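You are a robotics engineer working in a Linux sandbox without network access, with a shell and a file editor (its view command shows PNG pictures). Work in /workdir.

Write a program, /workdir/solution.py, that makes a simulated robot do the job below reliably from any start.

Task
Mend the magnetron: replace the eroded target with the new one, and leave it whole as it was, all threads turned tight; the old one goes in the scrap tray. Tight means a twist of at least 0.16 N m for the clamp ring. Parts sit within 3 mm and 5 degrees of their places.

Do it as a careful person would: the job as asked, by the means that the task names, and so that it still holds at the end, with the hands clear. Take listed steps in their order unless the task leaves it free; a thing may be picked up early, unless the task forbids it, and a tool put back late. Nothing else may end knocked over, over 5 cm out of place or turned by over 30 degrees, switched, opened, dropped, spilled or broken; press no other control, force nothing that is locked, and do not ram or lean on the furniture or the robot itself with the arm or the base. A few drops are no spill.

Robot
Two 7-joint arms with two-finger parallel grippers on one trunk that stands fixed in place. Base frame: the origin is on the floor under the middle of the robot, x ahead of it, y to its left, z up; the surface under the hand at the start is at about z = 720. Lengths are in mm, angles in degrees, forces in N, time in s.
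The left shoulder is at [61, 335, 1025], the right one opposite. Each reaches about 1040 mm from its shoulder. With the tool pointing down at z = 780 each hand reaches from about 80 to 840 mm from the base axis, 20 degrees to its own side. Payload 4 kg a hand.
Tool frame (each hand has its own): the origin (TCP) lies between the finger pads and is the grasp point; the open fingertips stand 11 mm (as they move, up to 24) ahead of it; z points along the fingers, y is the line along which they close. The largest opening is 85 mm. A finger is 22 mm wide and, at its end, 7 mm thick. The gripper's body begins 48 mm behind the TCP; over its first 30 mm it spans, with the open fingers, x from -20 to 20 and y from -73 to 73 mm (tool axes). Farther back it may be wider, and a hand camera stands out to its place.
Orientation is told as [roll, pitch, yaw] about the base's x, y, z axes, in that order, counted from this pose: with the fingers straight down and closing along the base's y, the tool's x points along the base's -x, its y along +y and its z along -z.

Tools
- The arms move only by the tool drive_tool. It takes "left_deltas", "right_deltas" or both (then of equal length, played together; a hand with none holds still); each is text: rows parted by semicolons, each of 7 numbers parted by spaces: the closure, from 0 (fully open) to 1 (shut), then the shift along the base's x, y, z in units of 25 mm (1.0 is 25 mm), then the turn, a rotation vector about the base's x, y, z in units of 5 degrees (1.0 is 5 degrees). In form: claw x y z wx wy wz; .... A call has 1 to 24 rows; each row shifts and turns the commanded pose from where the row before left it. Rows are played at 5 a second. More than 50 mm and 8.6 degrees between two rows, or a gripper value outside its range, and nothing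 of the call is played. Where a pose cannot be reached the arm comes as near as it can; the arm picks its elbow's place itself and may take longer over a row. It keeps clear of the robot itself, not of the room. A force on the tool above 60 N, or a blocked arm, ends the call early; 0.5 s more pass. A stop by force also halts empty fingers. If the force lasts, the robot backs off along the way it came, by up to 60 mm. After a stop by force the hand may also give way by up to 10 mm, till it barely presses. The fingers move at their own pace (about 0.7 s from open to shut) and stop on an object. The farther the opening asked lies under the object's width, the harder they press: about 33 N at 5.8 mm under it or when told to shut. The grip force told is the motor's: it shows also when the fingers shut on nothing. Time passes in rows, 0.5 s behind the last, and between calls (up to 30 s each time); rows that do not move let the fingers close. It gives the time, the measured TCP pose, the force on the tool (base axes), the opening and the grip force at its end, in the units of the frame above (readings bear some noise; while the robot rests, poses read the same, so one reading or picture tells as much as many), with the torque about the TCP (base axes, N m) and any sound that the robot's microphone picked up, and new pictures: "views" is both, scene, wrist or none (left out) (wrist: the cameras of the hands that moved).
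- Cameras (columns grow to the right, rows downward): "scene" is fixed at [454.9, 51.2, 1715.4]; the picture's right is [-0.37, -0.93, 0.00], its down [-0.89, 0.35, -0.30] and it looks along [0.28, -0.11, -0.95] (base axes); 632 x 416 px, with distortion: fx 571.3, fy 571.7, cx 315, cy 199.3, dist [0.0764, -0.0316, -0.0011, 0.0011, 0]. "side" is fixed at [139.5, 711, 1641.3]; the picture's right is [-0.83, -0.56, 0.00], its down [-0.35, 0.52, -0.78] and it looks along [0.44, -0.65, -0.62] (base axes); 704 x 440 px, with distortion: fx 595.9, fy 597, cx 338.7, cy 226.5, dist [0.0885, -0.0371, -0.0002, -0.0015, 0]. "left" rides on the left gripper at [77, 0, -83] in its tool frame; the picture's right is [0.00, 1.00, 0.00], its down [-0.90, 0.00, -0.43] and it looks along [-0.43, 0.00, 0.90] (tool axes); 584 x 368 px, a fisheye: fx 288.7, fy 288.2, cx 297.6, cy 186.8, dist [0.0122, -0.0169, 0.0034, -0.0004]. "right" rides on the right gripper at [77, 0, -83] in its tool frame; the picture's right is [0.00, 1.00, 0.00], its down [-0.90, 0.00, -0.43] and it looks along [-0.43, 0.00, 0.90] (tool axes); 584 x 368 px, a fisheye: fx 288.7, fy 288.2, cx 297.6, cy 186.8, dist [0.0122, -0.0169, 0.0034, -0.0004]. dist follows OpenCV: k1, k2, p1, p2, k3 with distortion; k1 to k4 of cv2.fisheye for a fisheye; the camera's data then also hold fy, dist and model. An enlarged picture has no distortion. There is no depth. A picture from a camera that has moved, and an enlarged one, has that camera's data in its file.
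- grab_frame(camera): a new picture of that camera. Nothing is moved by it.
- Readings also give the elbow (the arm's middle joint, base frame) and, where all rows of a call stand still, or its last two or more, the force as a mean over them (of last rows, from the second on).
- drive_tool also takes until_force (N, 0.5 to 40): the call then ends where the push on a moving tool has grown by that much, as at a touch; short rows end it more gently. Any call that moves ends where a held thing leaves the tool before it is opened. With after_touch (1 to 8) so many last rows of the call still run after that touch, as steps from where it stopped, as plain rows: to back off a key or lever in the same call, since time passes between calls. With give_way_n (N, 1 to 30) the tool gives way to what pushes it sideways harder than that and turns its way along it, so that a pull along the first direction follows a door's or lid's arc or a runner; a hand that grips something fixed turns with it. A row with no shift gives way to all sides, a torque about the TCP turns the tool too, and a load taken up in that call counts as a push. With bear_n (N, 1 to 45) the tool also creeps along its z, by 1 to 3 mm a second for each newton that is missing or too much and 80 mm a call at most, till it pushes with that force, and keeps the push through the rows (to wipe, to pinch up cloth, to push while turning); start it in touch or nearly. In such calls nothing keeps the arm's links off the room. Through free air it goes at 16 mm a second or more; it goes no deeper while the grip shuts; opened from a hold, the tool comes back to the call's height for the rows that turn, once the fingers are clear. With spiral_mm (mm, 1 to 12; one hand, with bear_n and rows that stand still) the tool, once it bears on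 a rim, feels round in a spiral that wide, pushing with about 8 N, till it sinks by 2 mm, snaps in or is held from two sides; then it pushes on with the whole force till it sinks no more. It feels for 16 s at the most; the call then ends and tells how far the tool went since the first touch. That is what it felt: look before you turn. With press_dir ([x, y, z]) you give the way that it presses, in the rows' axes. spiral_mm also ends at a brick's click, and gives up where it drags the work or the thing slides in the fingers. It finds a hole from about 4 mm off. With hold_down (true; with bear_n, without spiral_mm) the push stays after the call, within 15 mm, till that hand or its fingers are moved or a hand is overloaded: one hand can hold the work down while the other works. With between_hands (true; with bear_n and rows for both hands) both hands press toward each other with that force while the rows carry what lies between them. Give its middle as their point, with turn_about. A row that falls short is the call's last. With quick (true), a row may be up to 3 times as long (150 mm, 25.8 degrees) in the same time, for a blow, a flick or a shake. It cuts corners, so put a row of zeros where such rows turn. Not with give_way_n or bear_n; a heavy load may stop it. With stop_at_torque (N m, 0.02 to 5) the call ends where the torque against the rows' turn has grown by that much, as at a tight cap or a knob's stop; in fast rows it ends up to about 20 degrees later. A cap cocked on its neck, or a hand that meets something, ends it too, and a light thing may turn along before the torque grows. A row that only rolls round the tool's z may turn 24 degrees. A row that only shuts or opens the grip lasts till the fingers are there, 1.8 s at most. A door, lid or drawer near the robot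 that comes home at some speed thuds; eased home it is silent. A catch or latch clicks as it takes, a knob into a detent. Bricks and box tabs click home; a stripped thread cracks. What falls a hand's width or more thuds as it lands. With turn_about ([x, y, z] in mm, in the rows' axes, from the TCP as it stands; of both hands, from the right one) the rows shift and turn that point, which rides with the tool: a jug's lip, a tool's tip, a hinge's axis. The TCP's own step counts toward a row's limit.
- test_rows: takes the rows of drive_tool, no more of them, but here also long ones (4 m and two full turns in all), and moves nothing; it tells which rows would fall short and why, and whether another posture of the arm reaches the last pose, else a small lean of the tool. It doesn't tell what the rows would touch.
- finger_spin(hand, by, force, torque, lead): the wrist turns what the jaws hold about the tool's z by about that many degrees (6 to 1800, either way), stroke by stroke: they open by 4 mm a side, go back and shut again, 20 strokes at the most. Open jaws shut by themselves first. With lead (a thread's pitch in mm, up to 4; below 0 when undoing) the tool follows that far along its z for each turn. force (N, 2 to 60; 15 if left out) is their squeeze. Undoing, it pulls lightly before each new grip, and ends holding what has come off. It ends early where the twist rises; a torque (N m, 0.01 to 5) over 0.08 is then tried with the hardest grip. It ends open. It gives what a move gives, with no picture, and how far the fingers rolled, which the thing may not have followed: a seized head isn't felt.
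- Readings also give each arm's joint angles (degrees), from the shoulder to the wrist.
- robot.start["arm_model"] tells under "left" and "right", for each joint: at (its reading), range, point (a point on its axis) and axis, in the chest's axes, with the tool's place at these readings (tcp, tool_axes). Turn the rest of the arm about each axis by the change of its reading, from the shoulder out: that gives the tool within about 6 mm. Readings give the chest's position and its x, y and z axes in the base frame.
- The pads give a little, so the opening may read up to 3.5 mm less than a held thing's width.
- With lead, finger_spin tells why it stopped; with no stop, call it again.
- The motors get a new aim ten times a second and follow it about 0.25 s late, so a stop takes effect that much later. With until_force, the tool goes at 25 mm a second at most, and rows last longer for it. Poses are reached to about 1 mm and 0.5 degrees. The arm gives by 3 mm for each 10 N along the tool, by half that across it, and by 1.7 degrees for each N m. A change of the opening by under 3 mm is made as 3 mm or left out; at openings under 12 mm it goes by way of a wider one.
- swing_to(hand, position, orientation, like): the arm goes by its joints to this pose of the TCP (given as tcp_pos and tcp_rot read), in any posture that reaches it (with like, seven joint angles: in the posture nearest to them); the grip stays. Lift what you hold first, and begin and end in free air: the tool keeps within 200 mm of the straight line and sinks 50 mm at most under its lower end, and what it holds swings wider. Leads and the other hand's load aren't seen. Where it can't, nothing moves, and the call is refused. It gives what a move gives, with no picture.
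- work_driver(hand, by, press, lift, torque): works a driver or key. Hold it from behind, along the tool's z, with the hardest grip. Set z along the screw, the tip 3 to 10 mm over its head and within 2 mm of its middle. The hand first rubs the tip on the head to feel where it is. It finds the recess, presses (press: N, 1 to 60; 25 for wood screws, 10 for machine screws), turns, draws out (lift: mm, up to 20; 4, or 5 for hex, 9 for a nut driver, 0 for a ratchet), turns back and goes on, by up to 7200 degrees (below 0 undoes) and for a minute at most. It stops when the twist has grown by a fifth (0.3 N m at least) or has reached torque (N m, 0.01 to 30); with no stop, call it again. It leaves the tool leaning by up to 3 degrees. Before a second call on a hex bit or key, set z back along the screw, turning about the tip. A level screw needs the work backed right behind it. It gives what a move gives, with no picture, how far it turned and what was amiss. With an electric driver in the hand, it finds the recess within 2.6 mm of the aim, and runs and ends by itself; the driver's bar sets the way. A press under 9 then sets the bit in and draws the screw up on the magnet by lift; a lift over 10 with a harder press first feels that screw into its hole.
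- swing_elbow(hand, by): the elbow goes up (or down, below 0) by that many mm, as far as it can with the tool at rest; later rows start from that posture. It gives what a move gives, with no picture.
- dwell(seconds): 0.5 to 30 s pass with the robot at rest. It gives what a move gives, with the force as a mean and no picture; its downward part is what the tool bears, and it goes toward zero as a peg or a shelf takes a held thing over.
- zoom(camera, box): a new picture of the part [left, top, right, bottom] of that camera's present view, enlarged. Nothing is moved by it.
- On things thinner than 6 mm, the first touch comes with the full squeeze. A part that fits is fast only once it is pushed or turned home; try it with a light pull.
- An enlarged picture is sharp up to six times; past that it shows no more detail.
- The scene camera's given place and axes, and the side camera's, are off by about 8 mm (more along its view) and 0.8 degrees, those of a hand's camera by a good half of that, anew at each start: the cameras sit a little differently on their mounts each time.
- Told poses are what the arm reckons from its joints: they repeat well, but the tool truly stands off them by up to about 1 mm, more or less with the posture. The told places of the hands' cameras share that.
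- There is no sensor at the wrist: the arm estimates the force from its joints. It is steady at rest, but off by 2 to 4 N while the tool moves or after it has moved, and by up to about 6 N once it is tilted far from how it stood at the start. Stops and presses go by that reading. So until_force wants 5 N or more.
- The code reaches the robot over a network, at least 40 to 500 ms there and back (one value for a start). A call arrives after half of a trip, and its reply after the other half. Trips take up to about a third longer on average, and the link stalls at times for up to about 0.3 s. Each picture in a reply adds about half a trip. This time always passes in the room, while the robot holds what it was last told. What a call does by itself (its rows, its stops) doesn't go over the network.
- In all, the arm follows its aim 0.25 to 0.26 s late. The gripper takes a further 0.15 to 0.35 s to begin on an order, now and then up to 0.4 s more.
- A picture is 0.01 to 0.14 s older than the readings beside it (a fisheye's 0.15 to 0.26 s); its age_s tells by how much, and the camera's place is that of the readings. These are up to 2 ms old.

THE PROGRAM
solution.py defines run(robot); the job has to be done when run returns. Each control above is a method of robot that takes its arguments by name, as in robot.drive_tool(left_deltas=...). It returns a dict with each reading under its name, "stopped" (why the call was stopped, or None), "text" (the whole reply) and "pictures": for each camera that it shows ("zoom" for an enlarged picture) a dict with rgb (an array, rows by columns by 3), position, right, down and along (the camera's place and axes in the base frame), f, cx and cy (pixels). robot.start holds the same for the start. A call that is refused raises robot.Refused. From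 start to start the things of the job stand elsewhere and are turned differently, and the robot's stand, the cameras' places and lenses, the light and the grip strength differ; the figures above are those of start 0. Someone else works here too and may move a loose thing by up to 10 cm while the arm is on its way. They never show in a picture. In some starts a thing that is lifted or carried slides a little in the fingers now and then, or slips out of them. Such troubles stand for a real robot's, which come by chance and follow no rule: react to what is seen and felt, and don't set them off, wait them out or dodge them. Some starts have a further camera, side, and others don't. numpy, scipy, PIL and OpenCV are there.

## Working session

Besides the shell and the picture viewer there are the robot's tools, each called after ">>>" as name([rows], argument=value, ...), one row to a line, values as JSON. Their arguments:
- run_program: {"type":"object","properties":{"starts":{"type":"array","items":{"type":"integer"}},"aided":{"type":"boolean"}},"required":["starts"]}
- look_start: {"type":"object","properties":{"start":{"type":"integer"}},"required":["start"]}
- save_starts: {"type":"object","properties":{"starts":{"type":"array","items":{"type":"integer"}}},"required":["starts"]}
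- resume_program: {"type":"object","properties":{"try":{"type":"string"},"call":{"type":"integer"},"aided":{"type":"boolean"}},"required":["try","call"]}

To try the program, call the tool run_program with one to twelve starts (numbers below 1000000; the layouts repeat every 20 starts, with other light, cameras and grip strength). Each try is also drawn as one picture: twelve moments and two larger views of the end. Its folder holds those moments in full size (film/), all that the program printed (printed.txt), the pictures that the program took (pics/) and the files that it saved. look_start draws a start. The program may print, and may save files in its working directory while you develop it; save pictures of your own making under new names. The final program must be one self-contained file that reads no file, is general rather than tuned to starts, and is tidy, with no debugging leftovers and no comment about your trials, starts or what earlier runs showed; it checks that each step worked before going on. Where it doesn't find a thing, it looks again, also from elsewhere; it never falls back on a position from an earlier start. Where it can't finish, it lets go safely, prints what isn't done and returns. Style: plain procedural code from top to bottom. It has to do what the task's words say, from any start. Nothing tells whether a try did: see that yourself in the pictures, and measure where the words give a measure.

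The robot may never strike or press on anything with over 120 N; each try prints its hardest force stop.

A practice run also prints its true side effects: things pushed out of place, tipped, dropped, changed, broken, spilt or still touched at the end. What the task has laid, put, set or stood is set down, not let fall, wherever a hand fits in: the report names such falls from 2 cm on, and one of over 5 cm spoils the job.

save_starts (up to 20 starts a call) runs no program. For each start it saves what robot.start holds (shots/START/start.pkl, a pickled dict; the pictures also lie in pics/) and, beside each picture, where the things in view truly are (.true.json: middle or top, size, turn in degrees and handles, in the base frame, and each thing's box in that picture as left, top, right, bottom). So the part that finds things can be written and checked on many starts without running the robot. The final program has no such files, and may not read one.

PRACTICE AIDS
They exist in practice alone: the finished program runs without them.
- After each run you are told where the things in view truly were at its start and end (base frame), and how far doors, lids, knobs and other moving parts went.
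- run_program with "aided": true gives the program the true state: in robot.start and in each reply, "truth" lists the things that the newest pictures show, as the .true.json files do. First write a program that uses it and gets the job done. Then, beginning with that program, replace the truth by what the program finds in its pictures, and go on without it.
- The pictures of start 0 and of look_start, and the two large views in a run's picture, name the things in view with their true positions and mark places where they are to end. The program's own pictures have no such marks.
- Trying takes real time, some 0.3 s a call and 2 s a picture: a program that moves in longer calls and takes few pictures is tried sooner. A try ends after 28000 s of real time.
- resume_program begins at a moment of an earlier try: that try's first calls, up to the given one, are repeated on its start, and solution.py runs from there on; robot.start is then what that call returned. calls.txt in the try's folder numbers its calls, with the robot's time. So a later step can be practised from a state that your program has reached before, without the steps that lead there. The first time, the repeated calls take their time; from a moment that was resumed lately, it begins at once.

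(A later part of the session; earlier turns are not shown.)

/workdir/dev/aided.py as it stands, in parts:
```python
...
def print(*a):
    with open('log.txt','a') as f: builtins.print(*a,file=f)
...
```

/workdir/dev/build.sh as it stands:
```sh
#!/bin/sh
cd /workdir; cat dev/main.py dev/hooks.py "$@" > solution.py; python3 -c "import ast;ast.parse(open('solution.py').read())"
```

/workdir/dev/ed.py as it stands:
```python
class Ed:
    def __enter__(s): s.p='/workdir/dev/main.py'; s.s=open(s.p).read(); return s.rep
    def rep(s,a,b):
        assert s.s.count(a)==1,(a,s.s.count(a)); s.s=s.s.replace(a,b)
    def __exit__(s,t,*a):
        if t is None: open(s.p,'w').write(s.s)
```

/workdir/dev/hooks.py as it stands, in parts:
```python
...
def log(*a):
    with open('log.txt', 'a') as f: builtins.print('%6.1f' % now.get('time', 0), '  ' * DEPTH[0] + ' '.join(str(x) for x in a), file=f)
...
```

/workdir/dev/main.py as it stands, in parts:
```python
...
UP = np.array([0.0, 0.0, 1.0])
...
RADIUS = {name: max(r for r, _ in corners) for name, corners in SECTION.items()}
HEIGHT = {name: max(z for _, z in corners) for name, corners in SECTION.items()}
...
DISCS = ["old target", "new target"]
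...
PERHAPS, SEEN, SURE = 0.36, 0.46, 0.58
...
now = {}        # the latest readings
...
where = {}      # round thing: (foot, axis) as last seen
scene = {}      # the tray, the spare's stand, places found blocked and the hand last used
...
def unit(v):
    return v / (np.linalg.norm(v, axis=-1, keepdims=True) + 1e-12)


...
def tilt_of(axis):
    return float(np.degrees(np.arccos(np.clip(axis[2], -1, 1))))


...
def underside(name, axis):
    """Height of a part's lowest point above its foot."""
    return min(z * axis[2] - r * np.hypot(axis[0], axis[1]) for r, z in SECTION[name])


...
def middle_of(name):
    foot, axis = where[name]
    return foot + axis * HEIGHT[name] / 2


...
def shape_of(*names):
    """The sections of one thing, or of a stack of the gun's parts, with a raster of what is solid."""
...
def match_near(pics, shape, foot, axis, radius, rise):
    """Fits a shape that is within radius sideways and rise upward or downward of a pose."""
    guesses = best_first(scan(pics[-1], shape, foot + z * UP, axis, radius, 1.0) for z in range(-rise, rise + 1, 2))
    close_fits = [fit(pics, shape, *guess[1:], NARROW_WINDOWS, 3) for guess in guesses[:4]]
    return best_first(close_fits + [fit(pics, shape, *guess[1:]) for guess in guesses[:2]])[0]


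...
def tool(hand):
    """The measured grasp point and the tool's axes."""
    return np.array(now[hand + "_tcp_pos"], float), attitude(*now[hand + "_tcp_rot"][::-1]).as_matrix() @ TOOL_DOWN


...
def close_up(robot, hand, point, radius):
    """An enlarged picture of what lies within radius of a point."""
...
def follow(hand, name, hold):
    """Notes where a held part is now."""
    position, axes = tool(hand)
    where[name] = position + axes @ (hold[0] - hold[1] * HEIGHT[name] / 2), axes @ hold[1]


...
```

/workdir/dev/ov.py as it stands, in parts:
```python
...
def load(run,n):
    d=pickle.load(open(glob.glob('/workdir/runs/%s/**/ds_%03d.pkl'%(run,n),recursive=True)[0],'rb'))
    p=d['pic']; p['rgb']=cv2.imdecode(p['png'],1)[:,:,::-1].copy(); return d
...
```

```bash
cd /workdir; PYTHONPATH=dev python3 - <<'EOF'
from ed import Ed
with Ed() as rep:
    rep('''def seat(robot, hand, name, hold, place):
    """Looks how the part sits in the fingers, sets it upright over the gun's axis and eases it home."""
    pic = close_up(robot, hand, middle_of(name), RADIUS[name] + 24)
    score, foot, axis = match_near([pic], shape_of(name), where[name][0] - 2 * UP, UP, 9, 6)
    if score > PERHAPS:
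        position, axes = tool(hand)
        axis = unit(axis @ axes * [1, 0, 1])
        hold = (foot - position) @ axes + axis * HEIGHT[name] / 2, axis
''','''def look_at_hold(robot, hand, name, hold):
    """Looks how a part sits in the fingers, where it may have slid down; returns the hold that it has now."""
    (foot, axis), slide = where[name], 2 if name in DISCS else 12
    pic = close_up(robot, hand, middle_of(name) - slide * UP, RADIUS[name] + 22 + slide)
    score, foot, axis = match_near([pic], shape_of(name), foot - slide * UP, axis, 9, slide + 4)
    if score > PERHAPS:
        position, axes = tool(hand)
        axis = unit(axis @ axes * [1, 0, 1])
        hold = (foot - position) @ axes + axis * HEIGHT[name] / 2, axis
    follow(hand, name, hold)
    return hold


def seat(robot, hand, name, hold, place):
    """Sets a held part upright over the gun's axis and eases it home."""
    hold = look_at_hold(robot, hand, name, hold)
''')
    rep('''            break
        scene["blocked"].append(''','''            break
        hold = look_at_hold(robot, hand, name, hold)
        if bottom_of(name) < place[2] + 6:
            break
        scene["blocked"].append(''')
    rep('''        if where[name][0][2] + underside(name, where[name][1]) > place[2] + 8 and''','''        if bottom_of(name) > place[2] + 8 and''')
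    rep('''def is_on_gun(name):''','''def bottom_of(name):
    foot, axis = where[name]
    return foot[2] + underside(name, axis)


def is_on_gun(name):''')
EOF
cat > dev/u11.py <<'EOF'
import sys,glob,re,os,time; sys.path.insert(0,'dev')
os.environ['OMP_NUM_THREADS']='1'
from ov import *
n=0
for f in sorted(glob.glob('runs/01[78]*/log.txt')+glob.glob('runs/02[234]*/log.txt')):
    L=open(f).read().split('\n')
    for i,l in enumerate(L):
        m=re.search(r'match_near \(\{\}\) \{\} \[([^\]]*)\] T0.0@0 9 6 -> \(([\d.]+),\[([^\]]*)\],T([\d.]+)',l)
        if not m: continue
        d=load(f.split('/')[1],int(L[i-1].split()[-1])); f0=np.array(m.group(1).split(),float)+2*M.UP; old=np.array(m.group(3).split(),float)
        name=min(d['where'],key=lambda k:np.linalg.norm(d['where'][k][0]-f0))
        if name in M.DISCS: continue
        s,foot,a=M.match_near([d['pic']],M.shape_of(name),f0-12*M.UP,d['where'][name][1],9,16); n+=1
        if np.linalg.norm(foot-old)>0.5 or s<0.5: print(f[5:16],l[:6],name,round(s,2),m.group(2),(foot-old).round(1),round(M.tilt_of(a),1),m.group(4))
print(n)
EOF
python3 dev/u11.py
```

```text
57
```

```bash
cd /workdir; cat > dev/slides.py <<'EOF'

# ======== development: believe that a part sits higher in the fingers than it does
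DONE = set(); GOAL = [None]
_deliver = deliver
def deliver(robot, hand, name, goal, *a):
    GOAL[0] = goal; return _deliver(robot, hand, name, goal, *a)
_carry = carry
def carry(robot, hand, name, hold, place, yaw, lean, height):
    if name not in DISCS and (name, GOAL[0]) not in DONE and GOAL[0] in ('gun', 'table'):
        DONE.add((name, GOAL[0])); s = 14 if name == 'ring' else 22; log('SLIDE', name, GOAL[0], s)
        hold[0][2] -= s
    return _carry(robot, hand, name, hold, place, yaw, lean, height)
_run2 = run
def run(robot):
    DONE.clear(); _run2(robot)
EOF
sh dev/build.sh dev/slides.py
```

```text
(no output)
```

>>> run_program(starts=[80,81,82], aided=true)

```text
start 80: the program ran to its end; ended at 959 s after 482 calls; force stops 0; side effects: none; picture: runs/025_start80/film.png
truly, at the start (base frame, mm): target middle [590.0, -210.0, 748.0], turned -90.0 degrees; ground shield middle [600.0, -40.0, 775.0], turned -90.0 degrees; gun chimney middle [600.0, -40.0, 815.0], turned -90.0 degrees; clamp ring middle [600.0, -40.0, 784.0], turned -90.0 degrees; eroded target middle [600.0, -40.0, 786.0], turned -90.0 degrees; scrap top [746.0, -127.0, 724.0], turned -90.0 degrees; coated wafer middle [555.0, -450.0, 755.0], turned 0.0 degrees; dummy wafer middle [585.0, -450.0, 755.0], turned 0.0 degrees; baffle disc middle [615.0, -450.0, 755.0], turned 0.0 degrees; coated wafer middle [645.0, -450.0, 755.0], turned 0.0 degrees; coated wafer middle [675.0, -450.0, 755.0], turned 0.0 degrees; scrap tray middle [746.0, -127.0, 732.0], turned -90.0 degrees; thumb nut middle [555.0, 310.0, 726.0], turned -90.0 degrees; thumb nut middle [555.0, 375.0, 726.0], turned -90.0 degrees; sulfur crucible middle [750.0, -525.0, 731.0], turned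 -84.0 degrees
truly, at the end (base frame, mm): target middle [590.0, -210.0, 748.0], turned -90.0 degrees; ground shield middle [401.0, -101.0, 749.0], turned -80.0 degrees; gun chimney middle [529.0, 61.0, 737.0], turned -88.0 degrees; clamp ring middle [361.0, -400.0, 730.0], turned 14.0 degrees; eroded target middle [848.0, 107.0, 739.0], turned -127.0 degrees; scrap top [746.0, -127.0, 724.0], turned -90.0 degrees; coated wafer middle [555.0, -450.0, 755.0], turned 0.0 degrees; dummy wafer middle [585.0, -450.0, 755.0], turned 0.0 degrees; ceramic insulator middle [555.0, 445.0, 729.0], turned -90.0 degrees; thumb nut middle [555.0, 375.0, 726.0], turned -90.0 degrees; baffle disc middle [615.0, -450.0, 755.0], turned 0.0 degrees; ceramic insulator middle [555.0, 505.0, 729.0], turned -90.0 degrees; thumb nut middle [555.0, 310.0, 726.0], turned -90.0 degrees; coated wafer middle [645.0, -450.0, 755.0], turned 0.0 degrees; emitter block middle [630.0, 455.0, 727.0], turned -86.0 degrees; coated wafer middle [675.0, -450.0, 755.0], turned 0.0 degrees
Stopped: the old target is not to be seen. Not done: put the eroded target in the scrap tray; fit the new target and tighten the clamp ring; put back the ground shield; put back the chimney.

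start 81: the program ran to its end; ended at 1977 s after 888 calls; force stops 0; side effects: sg chimney on the floor; picture: runs/025_start81/film.png
truly, at the start (base frame, mm): target middle [640.0, -260.0, 748.0], turned -90.0 degrees; ground shield middle [650.0, -90.0, 775.0], turned -90.0 degrees; gun chimney middle [650.0, -90.0, 815.0], turned -90.0 degrees; clamp ring middle [650.0, -90.0, 784.0], turned -90.0 degrees; eroded target middle [650.0, -90.0, 786.0], turned -90.0 degrees; scrap top [678.0, 34.0, 724.0], turned -105.0 degrees; thumb nut middle [605.0, 260.0, 726.0], turned -90.0 degrees; scrap tray middle [678.0, 34.0, 732.0], turned -105.0 degrees; thumb nut middle [605.0, 325.0, 726.0], turned -90.0 degrees; water cap middle [690.0, 290.0, 731.0], turned -90.0 degrees
truly, at the end (base frame, mm): target middle [650.0, -90.0, 786.0], turned -90.0 degrees; ground shield middle [650.0, -89.0, 775.0], turned 35.0 degrees; gun chimney middle [323.0, 32.0, 26.0], turned -55.0 degrees; clamp ring middle [650.0, -90.0, 784.0], turned -118.0 degrees; eroded target middle [668.0, 26.0, 728.0], turned 42.0 degrees; scrap top [678.0, 34.0, 724.0], turned -105.0 degrees; coated wafer middle [605.0, -500.0, 755.0], turned 0.0 degrees; ceramic insulator middle [605.0, 455.0, 729.0], turned -90.0 degrees; dummy wafer middle [635.0, -500.0, 755.0], turned 0.0 degrees; ceramic insulator middle [605.0, 395.0, 729.0], turned -90.0 degrees; thumb nut middle [605.0, 325.0, 726.0], turned -90.0 degrees; baffle disc middle [665.0, -500.0, 755.0], turned 0.0 degrees; thumb nut middle [605.0, 260.0, 726.0], turned -90.0 degrees; coated wafer middle [695.0, -500.0, 755.0], turned 0.0 degrees; emitter block middle [680.0, 405.0, 727.0], turned -86.0 degrees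; coated wafer middle [725.0, -500.0, 755.0], turned 0.0 degrees
Stopped: the chimney is not to be seen. Not done: put back the chimney.

start 82: the program ran to its end; ended at 246 s after 127 calls; force stops 0; side effects: none; picture: runs/025_start82/film.png
truly, at the start (base frame, mm): target middle [590.0, -60.0, 748.0], turned -90.0 degrees; ground shield middle [600.0, 110.0, 775.0], turned -90.0 degrees; gun chimney middle [600.0, 110.0, 815.0], turned -90.0 degrees; clamp ring middle [600.0, 110.0, 784.0], turned -90.0 degrees; eroded target middle [600.0, 110.0, 786.0], turned -90.0 degrees; scrap top [604.0, 247.0, 724.0], turned -95.0 degrees; coated wafer middle [555.0, -300.0, 755.0], turned 0.0 degrees; dummy wafer middle [585.0, -300.0, 755.0], turned 0.0 degrees; baffle disc middle [615.0, -300.0, 755.0], turned 0.0 degrees; thumb nut middle [555.0, 460.0, 726.0], turned -90.0 degrees; coated wafer middle [645.0, -300.0, 755.0], turned 0.0 degrees; scrap tray middle [604.0, 247.0, 732.0], turned -95.0 degrees; coated wafer middle [675.0, -300.0, 755.0], turned 0.0 degrees; thumb nut middle [555.0, 525.0, 726.0], turned -90.0 degrees; water cap middle [640.0, 490.0, 731.0], turned -90.0 degrees
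truly, at the end (base frame, mm): target middle [590.0, -60.0, 748.0], turned -90.0 degrees; ground shield middle [593.0, 106.0, 808.0], turned -74.0 degrees; gun chimney middle [486.0, 220.0, 737.0], turned -76.0 degrees; clamp ring middle [600.0, 110.0, 784.0], turned -76.0 degrees; eroded target middle [600.0, 110.0, 786.0], turned -90.0 degrees; scrap top [604.0, 247.0, 724.0], turned -95.0 degrees; coated wafer middle [555.0, -300.0, 755.0], turned 0.0 degrees; thumb nut middle [555.0, 460.0, 726.0], turned -90.0 degrees; dummy wafer middle [585.0, -300.0, 755.0], turned 0.0 degrees; thumb nut middle [555.0, 525.0, 726.0], turned -90.0 degrees; baffle disc middle [615.0, -300.0, 755.0], turned 0.0 degrees; ceramic insulator middle [555.0, 595.0, 729.0], turned -90.0 degrees; water cap middle [640.0, 490.0, 731.0], turned -90.0 degrees; coated wafer middle [645.0, -300.0, 755.0], turned 0.0 degrees; coated wafer middle [675.0, -300.0, 755.0], turned 0.0 degrees; scrap tray middle [604.0, 247.0, 732.0], turned -95.0 degrees
Stopped: the right hand's camera cannot make out the magnetron. Not done: open the gun; put the eroded target in the scrap tray; fit the new target and tighten the clamp ring; put back the ground shield; put back the chimney.
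```

```bash
cd /workdir; for s in 80 81 82; do echo == $s; grep -E "SLIDE|carry|lower|!! play|examine|put ->|calibrate|9 16" runs/025_start$s/log.txt | sed 's/  */ /g; s/\.0 / /g; s/\.0\]/]/g; s/\.0,/,/g; s/(\[[^]]*\],T[^)]*) \[/[/; s/ F \[.*//; s/; the commanded.*//' | cut -c1-150 | awk '/SLIDE/{c=7} c-->0' ; done | head -110
```

```text
== 80
 120.8 SLIDE chimney table 22
 124.5 carry right chimney [469.8 -39.2 720] 0.00 0 813.50 -> True op 54.7
 130.9 lower right chimney [469.8 -39.2 720] -> 25.28 op 54.7
 132.2 match_near ({}) {} [471.1 -39.2 733.4] T0.2@-78 9 16 -> (0.24,[473.8 -39.3 721.1],T1.0@174) 
 139.1 carry right chimney [519.8 60.8 720] 0.00 0 813.50 -> True op 54.7
 145.4 lower right chimney [519.8 60.8 720] -> 23.68 op 54.7
 146.8 match_near ({}) {} [521.1 61.1 731.8] T0.3@0 9 16 -> (0.70,[524.7 61.2 726],T2.6@-176) 
 169.1 SLIDE shield table 22
 174.2 carry right shield [ 509.8 -139.2 720] 0.00 0 802.40 -> True op 58.4
 179.6 lower right shield [ 509.8 -139.2 720] -> 34.44 op 58.4
 180.9 match_near ({}) {} [ 510.6 -139.8 742.5] T0.3@0 9 16 -> (0.22,[ 504.2 -139.8 731.5],T0.8@176) 
 188.4 carry right shield [419.8 60.8 720] 0.00 0 802.40 -> True op 58.4
 193.8 lower right shield [419.8 60.8 720] -> 32.34 op 58.4
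 195.2 match_near ({}) {} [420.1 61.1 740.4] T0.2@145 9 16 -> (0.24,[418.3 61.1 730.1],T0.2@16) 
 304.8 SLIDE ring table 14
 309.8 carry right ring [529.8 170.8 720] -15.00 0 799.30 -> True op 49.6
 315.4 lower right ring [529.8 170.8 720] -> 26.60 op 49.6
 316.8 match_near ({}) {} [529.4 170.5 734.7] T0.2@-41 9 16 -> (0.27,[529.1 171.1 733.6],T5.9@170) 
 327.8 carry right ring [ 439.8 -219.2 720] -15.00 0 799.30 -> True op 49.6
 333.1 lower right ring [ 439.8 -219.2 720] -> 26.70 op 49.6
 334.5 match_near ({}) {} [ 440.6 -218.5 734.8] T0.2@-41 9 16 -> (0.23,[ 438.2 -217.9 734.3],T1.1@122) 
== 81
 92 SLIDE chimney table 22
 95.9 carry right chimney [520.3 -91.6 720] 0.00 0 813.50 -> True op 55.1
 102.2 lower right chimney [520.3 -91.6 720] -> 26.78 op 54.9
 103.7 match_near ({}) {} [520.4 -92.1 734.8] T0.1@93 9 16 -> (0.24,[513.2 -92.6 736.3],T2.1@158) 
 107.1 !! play right {'until_force': 25} stopped in row 9 (right hand): the held thing left the tool
 107.1 carry right chimney [540.3 18.4 720] 0.00 0 813.50 -> False op 43.7
 123.2 examine right chimney [536.4 -92.3 740] -> True mid [539.2 -88.1 736] T0.1@56 TRUE [539, -87, 737] tilt 0 
 183.1 SLIDE shield table 22
 189.2 carry right shield [ 490.3 -201.6 720] 0.00 0 802.40 -> True op 58.5
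 194.7 lower right shield [ 490.3 -201.6 720] -> 34.21 op 58.5
 196.2 match_near ({}) {} [ 489.1 -200.7 742.3] T0.2@-111 9 16 -> (0.16,[ 480.4 -201.8 740.1],T0.4@-33) 
 204.1 !! play right {} stopped in row 13 (right hand): the held thing left the tool
 204.1 carry right shield [440.3 -21.6 720] 0.00 0 802.40 -> False op 48.4
 222.9 examine right shield [468.7 -22.3 740] -> False mid [468.7 -22.3 740] T90.0@0 TRUE [309, -51, 749] tilt 90 
 662.9 SLIDE ring table 14
 668 carry right ring [439.9 -20 720] -15.00 0 799.30 -> True op 49.7
 673.8 lower right ring [439.9 -20 720] -> 25.75 op 49.7
 675.2 match_near ({}) {} [440.3 -20.1 733.8] T0.2@48 9 16 -> (0.28,[438.5 -19 730.9],T1.5@-117) 
 683 carry right ring [569.9 120 720] -15.00 0 799.30 -> True op 49.7
 688.8 lower right ring [569.9 120 720] -> 26.75 op 49.7
 690.2 match_near ({}) {} [570.3 120.7 734.8] T0.4@-131 9 16 -> (0.32,[569 121.4 732.8],T4.5@-168) 
 955.9 SLIDE ring gun 14
 967.5 !! play right {} stopped in row 2 (right hand): the arm was blocked
 967.5 carry right ring [650.3 -91.6 780] -17.97 0 799.30 -> False op 49.7
 983.8 examine right ring [ 630.9 -125.4 813.9] -> False mid [ 630.9 -125.4 813.9] T6.9@54 TRUE [486, -119, 730] tilt 180 
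1038.1 examine right ring [ 486.5 -121 729.6] -> True mid [ 486.6 -120.6 728.9] T179.3@-57 TRUE [486, -119, 730] tilt 180 
1061.6 carry right ring [ 389.9 -370 720] -96.08 0 799.30 -> True op 49.7
1070.2 lower right ring [ 389.9 -370 720] -> -1.06 op 49.7
1323.4 SLIDE shield gun 22
1326.2 !! play right {'until_force': 25} stopped in row 11 (right hand): the held thing left the tool
1326.2 carry right shield [650.3 -91.6 746] 0.00 0 802.53 -> False op 43.2
1344.9 examine right shield [409.8 128.3 740] -> True mid [382.1 109.7 748.9] T0.1@-65 TRUE [381, 111, 749] tilt 0 
1368 carry right shield [650.3 -91.6 746] 0.00 0 802.53 -> True op 58.8
1369.5 match_near ({}) {} [648.3 -91 790] T0.1@0 9 16 -> (0.61,[648 -91 803.4],T0.3@82) 
1379.1 lower right shield [650.3 -91.6 746] -> 0.43 op 58.8
1402.3 SLIDE chimney gun 22
1409.5 !! play right {} None err 7 aim [650.8 -91.6 823.8 0 0 0] [1, 69.5, -64.2, 55.5, 58.4, 81.9, 130.3]
1409.5 carry right chimney [650.3 -91.6 798] 0.00 0 813.79 -> True op 54.3
1411 match_near ({}) {} [652.7 -92.2 808.4] T0.3@179 9 16 -> (0.22,[648.1 -90.5 809.4],T1.8@-104) 
1413.5 !! play right {} None err 7.7 aim [650.8 -91.6 818.8 -0.2 0 0] [0.6, 69.6, -63.8, 56.5, 58.8, 80.4, 129.6]
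1418.4 lower right chimney [650.3 -91.6 798] -> 10.21 op 54.3
1435.9 !! play right {'bear_n': 10, 'spiral_mm': 3, 'press_dir': [0, 0, -1]} None err 2.6 aim [651.4 -91.8 818.2 -0.3 -0.6 -0.1] [1.7, 69.4, -61.4, 56
== 82
 81.6 SLIDE chimney table 22
 85.3 carry left chimney [471 110.3 720] 0.00 0 813.50 -> True op 55.2
 90.8 lower left chimney [471 110.3 720] -> 35.33 op 54.5
 92.1 match_near ({}) {} [470.9 110.2 743.4] T0.1@109 9 16 -> (0.27,[476.9 110.3 729.4],T0.8@-175) 
 98.5 carry left chimney [511 10.3 720] 0.00 0 813.50 -> True op 54.5
 104 lower left chimney [511 10.3 720] -> 35.23 op 54.5
 105.4 match_near ({}) {} [511.9 10.5 743.3] T0.1@57 9 16 -> (0.35,[521.8 12.9 724.7],T2.9@-46) 
 153.1 SLIDE shield table 22
 157.4 !! play left {} stopped in row 6 (left hand): the held thing left the tool
 157.4 carry left shield [401 30.3 720] 0.00 0 802.40 -> False op 33.1
 174.9 examine left shield [551.9 78.7 740] -> False mid [551.9 78.7 740] T90.0@0 TRUE [593, 106, 808] tilt 18 
 205.8 > calibrate right
```

```bash
cd /workdir; awk '$2>103 && $2<119' runs/024_start78/calls.txt; cat > solution.py <<'EOF'
def run(robot):
    r = robot.grab_frame(camera='left')
    print(r['time'] if 'time' in r else '', robot.start['left_tcp_pos'], robot.start['left_opening'], [(t['centre'], t['tilt'], t['foot_top_z']) for t in r['truth'] if 'shield' in t['name']])
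EOF
```

```text
70 103.6 s drive_tool
71 105.6 s drive_tool
72 108.7 s drive_tool
73 112.0 s drive_tool
74 113.1 s dwell
75 117.5 s drive_tool
```

>>> resume_program(try="024_start78", call=72, aided=true)

```text
start 78: the program ran to its end; ended at 109 s after 1 calls; force stops 0; side effects: sg shield is still touched; picture: runs/026_start78/film.png
truly, at the start (base frame, mm): target middle [540.0, -110.0, 748.0], turned -90.0 degrees; ground shield middle [550.0, 60.0, 775.0], turned -90.0 degrees; gun chimney middle [550.0, 60.0, 815.0], turned -90.0 degrees; clamp ring middle [550.0, 60.0, 784.0], turned -90.0 degrees; eroded target middle [550.0, 60.0, 786.0], turned -90.0 degrees; scrap top [418.0, 44.0, 724.0], turned -10.0 degrees; coated wafer middle [505.0, -350.0, 755.0], turned 0.0 degrees; dummy wafer middle [535.0, -350.0, 755.0], turned 0.0 degrees; baffle disc middle [565.0, -350.0, 755.0], turned 0.0 degrees; thumb nut middle [505.0, 410.0, 726.0], turned -90.0 degrees; coated wafer middle [595.0, -350.0, 755.0], turned 0.0 degrees; coated wafer middle [625.0, -350.0, 755.0], turned 0.0 degrees; water cap middle [590.0, 440.0, 731.0], turned -90.0 degrees; thumb nut middle [505.0, 475.0, 726.0], turned -90.0 degrees; ceramic insulator middle [505.0, 545.0, 729.0], turned -90.0 degrees; emitter block middle [580.0, 555.0, 727.0], turned -86.0 degrees
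truly, at the end (base frame, mm): target middle [540.0, -110.0, 748.0], turned -90.0 degrees; ground shield middle [551.0, 60.0, 832.0], turned -90.0 degrees; gun chimney middle [481.0, 169.0, 737.0], turned -90.0 degrees; clamp ring middle [550.0, 60.0, 784.0], turned -90.0 degrees; scrap top [418.0, 44.0, 724.0], turned -10.0 degrees; scrap tray middle [418.0, 44.0, 732.0], turned -10.0 degrees; magnetron leaflet middle [801.0, 124.0, 853.0], turned -92.0 degrees; coated wafer middle [505.0, -350.0, 755.0], turned 0.0 degrees; dummy wafer middle [535.0, -350.0, 755.0], turned 0.0 degrees; baffle disc middle [565.0, -350.0, 755.0], turned 0.0 degrees; coated wafer middle [595.0, -350.0, 755.0], turned 0.0 degrees; coated wafer middle [625.0, -350.0, 755.0], turned 0.0 degrees; thumb nut middle [505.0, 410.0, 726.0], turned -90.0 degrees; water cap middle [590.0, 440.0, 731.0], turned -90.0 degrees; sulfur crucible middle [700.0, -425.0, 731.0], turned -84.0 degrees; quartz boat middle [580.0, -655.0, 743.0], turned -90.0 degrees
 [550.5, 60.2, 846.3] 58.8 [([551.0, 60.0, 832.0], 0, [803.0, 861.0])]
```

>>> resume_program(try="024_start78", call=74, aided=true)

```text
start 78: the program ran to its end; ended at 113 s after 1 calls; force stops 0; side effects: sg shield is still touched; picture: runs/027_start78/film.png
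truly, at the start (base frame, mm): target middle [540.0, -110.0, 748.0], turned -90.0 degrees; ground shield middle [550.0, 60.0, 775.0], turned -90.0 degrees; gun chimney middle [550.0, 60.0, 815.0], turned -90.0 degrees; clamp ring middle [550.0, 60.0, 784.0], turned -90.0 degrees; eroded target middle [550.0, 60.0, 786.0], turned -90.0 degrees; scrap top [418.0, 44.0, 724.0], turned -10.0 degrees; coated wafer middle [505.0, -350.0, 755.0], turned 0.0 degrees; dummy wafer middle [535.0, -350.0, 755.0], turned 0.0 degrees; baffle disc middle [565.0, -350.0, 755.0], turned 0.0 degrees; thumb nut middle [505.0, 410.0, 726.0], turned -90.0 degrees; coated wafer middle [595.0, -350.0, 755.0], turned 0.0 degrees; coated wafer middle [625.0, -350.0, 755.0], turned 0.0 degrees; water cap middle [590.0, 440.0, 731.0], turned -90.0 degrees; thumb nut middle [505.0, 475.0, 726.0], turned -90.0 degrees; ceramic insulator middle [505.0, 545.0, 729.0], turned -90.0 degrees; emitter block middle [580.0, 555.0, 727.0], turned -86.0 degrees
truly, at the end (base frame, mm): target middle [540.0, -110.0, 748.0], turned -90.0 degrees; ground shield middle [432.0, -88.0, 813.0], turned -89.0 degrees; gun chimney middle [481.0, 169.0, 737.0], turned -90.0 degrees; clamp ring middle [550.0, 60.0, 784.0], turned -89.0 degrees; eroded target middle [550.0, 60.0, 786.0], turned -90.0 degrees; scrap top [418.0, 44.0, 724.0], turned -10.0 degrees; scrap tray middle [418.0, 44.0, 732.0], turned -10.0 degrees; coated wafer middle [505.0, -350.0, 755.0], turned 0.0 degrees; dummy wafer middle [535.0, -350.0, 755.0], turned 0.0 degrees; baffle disc middle [565.0, -350.0, 755.0], turned 0.0 degrees; coated wafer middle [595.0, -350.0, 755.0], turned 0.0 degrees; coated wafer middle [625.0, -350.0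, 755.0], turned 0.0 degrees; magnetron leaflet middle [801.0, 124.0, 853.0], turned -92.0 degrees; sulfur crucible middle [700.0, -425.0, 731.0], turned -84.0 degrees; quartz boat middle [580.0, -655.0, 743.0], turned -90.0 degrees; oxide crucible middle [700.0, -525.0, 731.0], turned -99.0 degrees
 [428.9, -90.7, 845.3] 60.0 [([432.0, -88.0, 813.0], 13, [775.0, 850.0])]
```

```bash
cd /workdir; awk '/put old target/{p=1} p' runs/025_start80/log.txt | sed 's/  */ /g; s/\.0 / /g; s/\.0\]/]/g; s/\.0,/,/g; s/(\[[^]]*\],T[^)]*) \[/[/' | cut -c1-230 | head -14; echo; grep -h "left the tool" runs/01[6-8]*/log.txt runs/02[345]*/log.txt -A14 | grep -E "left the tool|carry|lower|examine.*True" | sed 's/  */ /g; s/\.0 / /g; s/\.0\]/]/g; s/\.0,/,/g; s/(\[[^]]*\],T[^)]*) \[/[/; s/: the held.*aim//; s/ op .*//' | cut -c1-150
```

```text
 284.9 !! play right {'until_force': 8} stopped in row 1 (right hand) [533.1 147.8 818.1 -12.7 0.1] [33.5, 67.2, -39.4, 44, 36.7, 77.6, 107]
 284.9 lower right old target [533.2 147.2 724] -> 69.43
 304.8 examine left old target [536.9 147.9 740] -> True mid [533.6 191.3 728] T0.5@93 TRUE [533, 192, 728] tilt 0 
 278.1 !! play left {} stopped in row 1 (left hand) [640.9 57.4 815.8 6.9 -12.5] [11.4, 55.7, -35.1, 72.6, 45.3, 55, 116.5]
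 290.4 examine left old target [645.6 60.4 789.8] -> True mid [651.8 59.9 788.1] T2.4@154 TRUE [652, 60, 787] tilt 3 
 304 !! play left {} stopped in row 11 (left hand) [728.8 203 817.6 79.9 0.1] [13, 63.7, 8, 41.8, -7.5, 74.7, 92.6]
 304 carry left old target [729.6 205.4 724] 80 0 793.10 -> False
 314.9 examine left old target [732.9 203.3 740] -> True mid [713.2 183.9 729.2] T1.9@23 TRUE [713, 183, 728] tilt 0 
 328.8 carry left old target [729.6 205.4 724] 40 0 793.10 -> True
 337.2 lower left old target [729.6 205.4 724] -> 0.51
 284.2 !! play left {'until_force': 25} stopped in row 3 (left hand) [649.7 59.5 818.7 0 0] [6.9, 68.1, -54.3, 52.5, 50.5, 78.5, 131.8]
 284.2 carry left old target [674.9 216.7 724] 1.10 0 793.10 -> False
 297.2 examine left old target [653.5 59.6 740] -> True mid [649.9 59.5 786.3] T0.0@-64 TRUE [650, 60, 786] tilt 0 
 311.1 carry left old target [674.9 216.7 724] 1.10 0 793.10 -> True
 319.6 lower left old target [674.9 216.7 724] -> 0.23
 355 !! play right {'until_force': 25} stopped in row 6 (right hand) [ 640.8 -259.6 795.6 -4.5 0] [-16.9, 63.1, -53, 72.8, 50.2, 67.7, 137]
 355 carry right new target [649.5 -89.6 782.3] -4.57 0 793.10 -> False
 367.4 examine right new target [ 645.1 -259.6 740] -> True mid [ 638.9 -259.4 748] T0.0@-139 TRUE [639, -260, 748] tilt 0 
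 382.6 carry right new target [649.5 -89.6 782.3] -4.55 0 793.10 -> True
 388.6 lower right new target [649.5 -89.6 782.3] -> 0.00
 109.9 !! play right {'until_force': 8} stopped in row 8 (right hand) [520.5 10.1 814.8 -0.4 -0.4 -0.2] [16.5, 55.5, -40.7, 75.6, 37.8, 62.4, 117.4]
 109.9 lower right chimney [520.2 9.9 720] -> 64.42
 122.8 examine right chimney [537.5 10.1 740] -> True mid [544 13.9 735.8] T0.3@166 TRUE [544, 14, 737] tilt 0 
 138.3 carry right chimney [520.2 9.9 720] 0.00 0 813.50 -> True
 146.7 lower right chimney [520.2 9.9 720] -> -1.34
 168.8 !! play right {} stopped in row 3 (right hand) [623.1 -19.9 845 0.4 0 0.1] [9.8, 66.8, -58.6, 53, 52.4, 81.5, 127.1]
 168.8 carry right shield [560.2 -90.1 720] 0.00 0 802.40 -> False
 183.1 examine right shield [652 -19.9 740] -> True mid [650.2 9.9 775.3] T0.1@116 TRUE [650, 10, 775] tilt 0 
 198.7 carry right shield [560.2 -90.1 720] 0.00 0 802.40 -> True
 206.5 lower right shield [560.2 -90.1 720] -> -0.03
 107.1 !! play right {'until_force': 25} stopped in row 9 (right hand) [519.3 -92.3 794.6 -0.2 -0.1 0] [9.7, 48.7, -30.1, 89.7, 29.7, 49.7, 128.9]
 107.1 carry right chimney [540.3 18.4 720] 0.00 0 813.50 -> False
 123.2 examine right chimney [536.4 -92.3 740] -> True mid [539.2 -88.1 736] T0.1@56 TRUE [539, -87, 737] tilt 0 
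 145.4 carry right chimney [540.3 18.4 720] -170.00 0 813.50 -> True
 155.1 lower right chimney [540.3 18.4 720] -> -1.22
 204.1 !! play right {} stopped in row 13 (right hand) [439.5 -22.3 822.3 0 0.2 -0.3] [25.7, 41.3, -21.1, 94.6, 18.8, 47.9, 125.2]
 204.1 carry right shield [440.3 -21.6 720] 0.00 0 802.40 -> False
1326.2 !! play right {'until_force': 25} stopped in row 11 (right hand) [380 128.3 811.1 -0.4 -0.3 0.3] [42.7, 49.5, -22.7, 79.9, 21.3, 54.4, 109.1]
1326.2 carry right shield [650.3 -91.6 746] 0.00 0 802.53 -> False
1344.9 examine right shield [409.8 128.3 740] -> True mid [382.1 109.7 748.9] T0.1@-65 TRUE [381, 111, 749] tilt 0 
1368 carry right shield [650.3 -91.6 746] 0.00 0 802.53 -> True
1379.1 lower right shield [650.3 -91.6 746] -> 0.43
 157.4 !! play left {} stopped in row 6 (left hand) [523 78.7 823.1 -0.3 0 0.2] [5.5, 50.5, -41.8, 85.9, 37.4, 58.2, 123.2]
 157.4 carry left shield [401 30.3 720] 0.00 0 802.40 -> False
```

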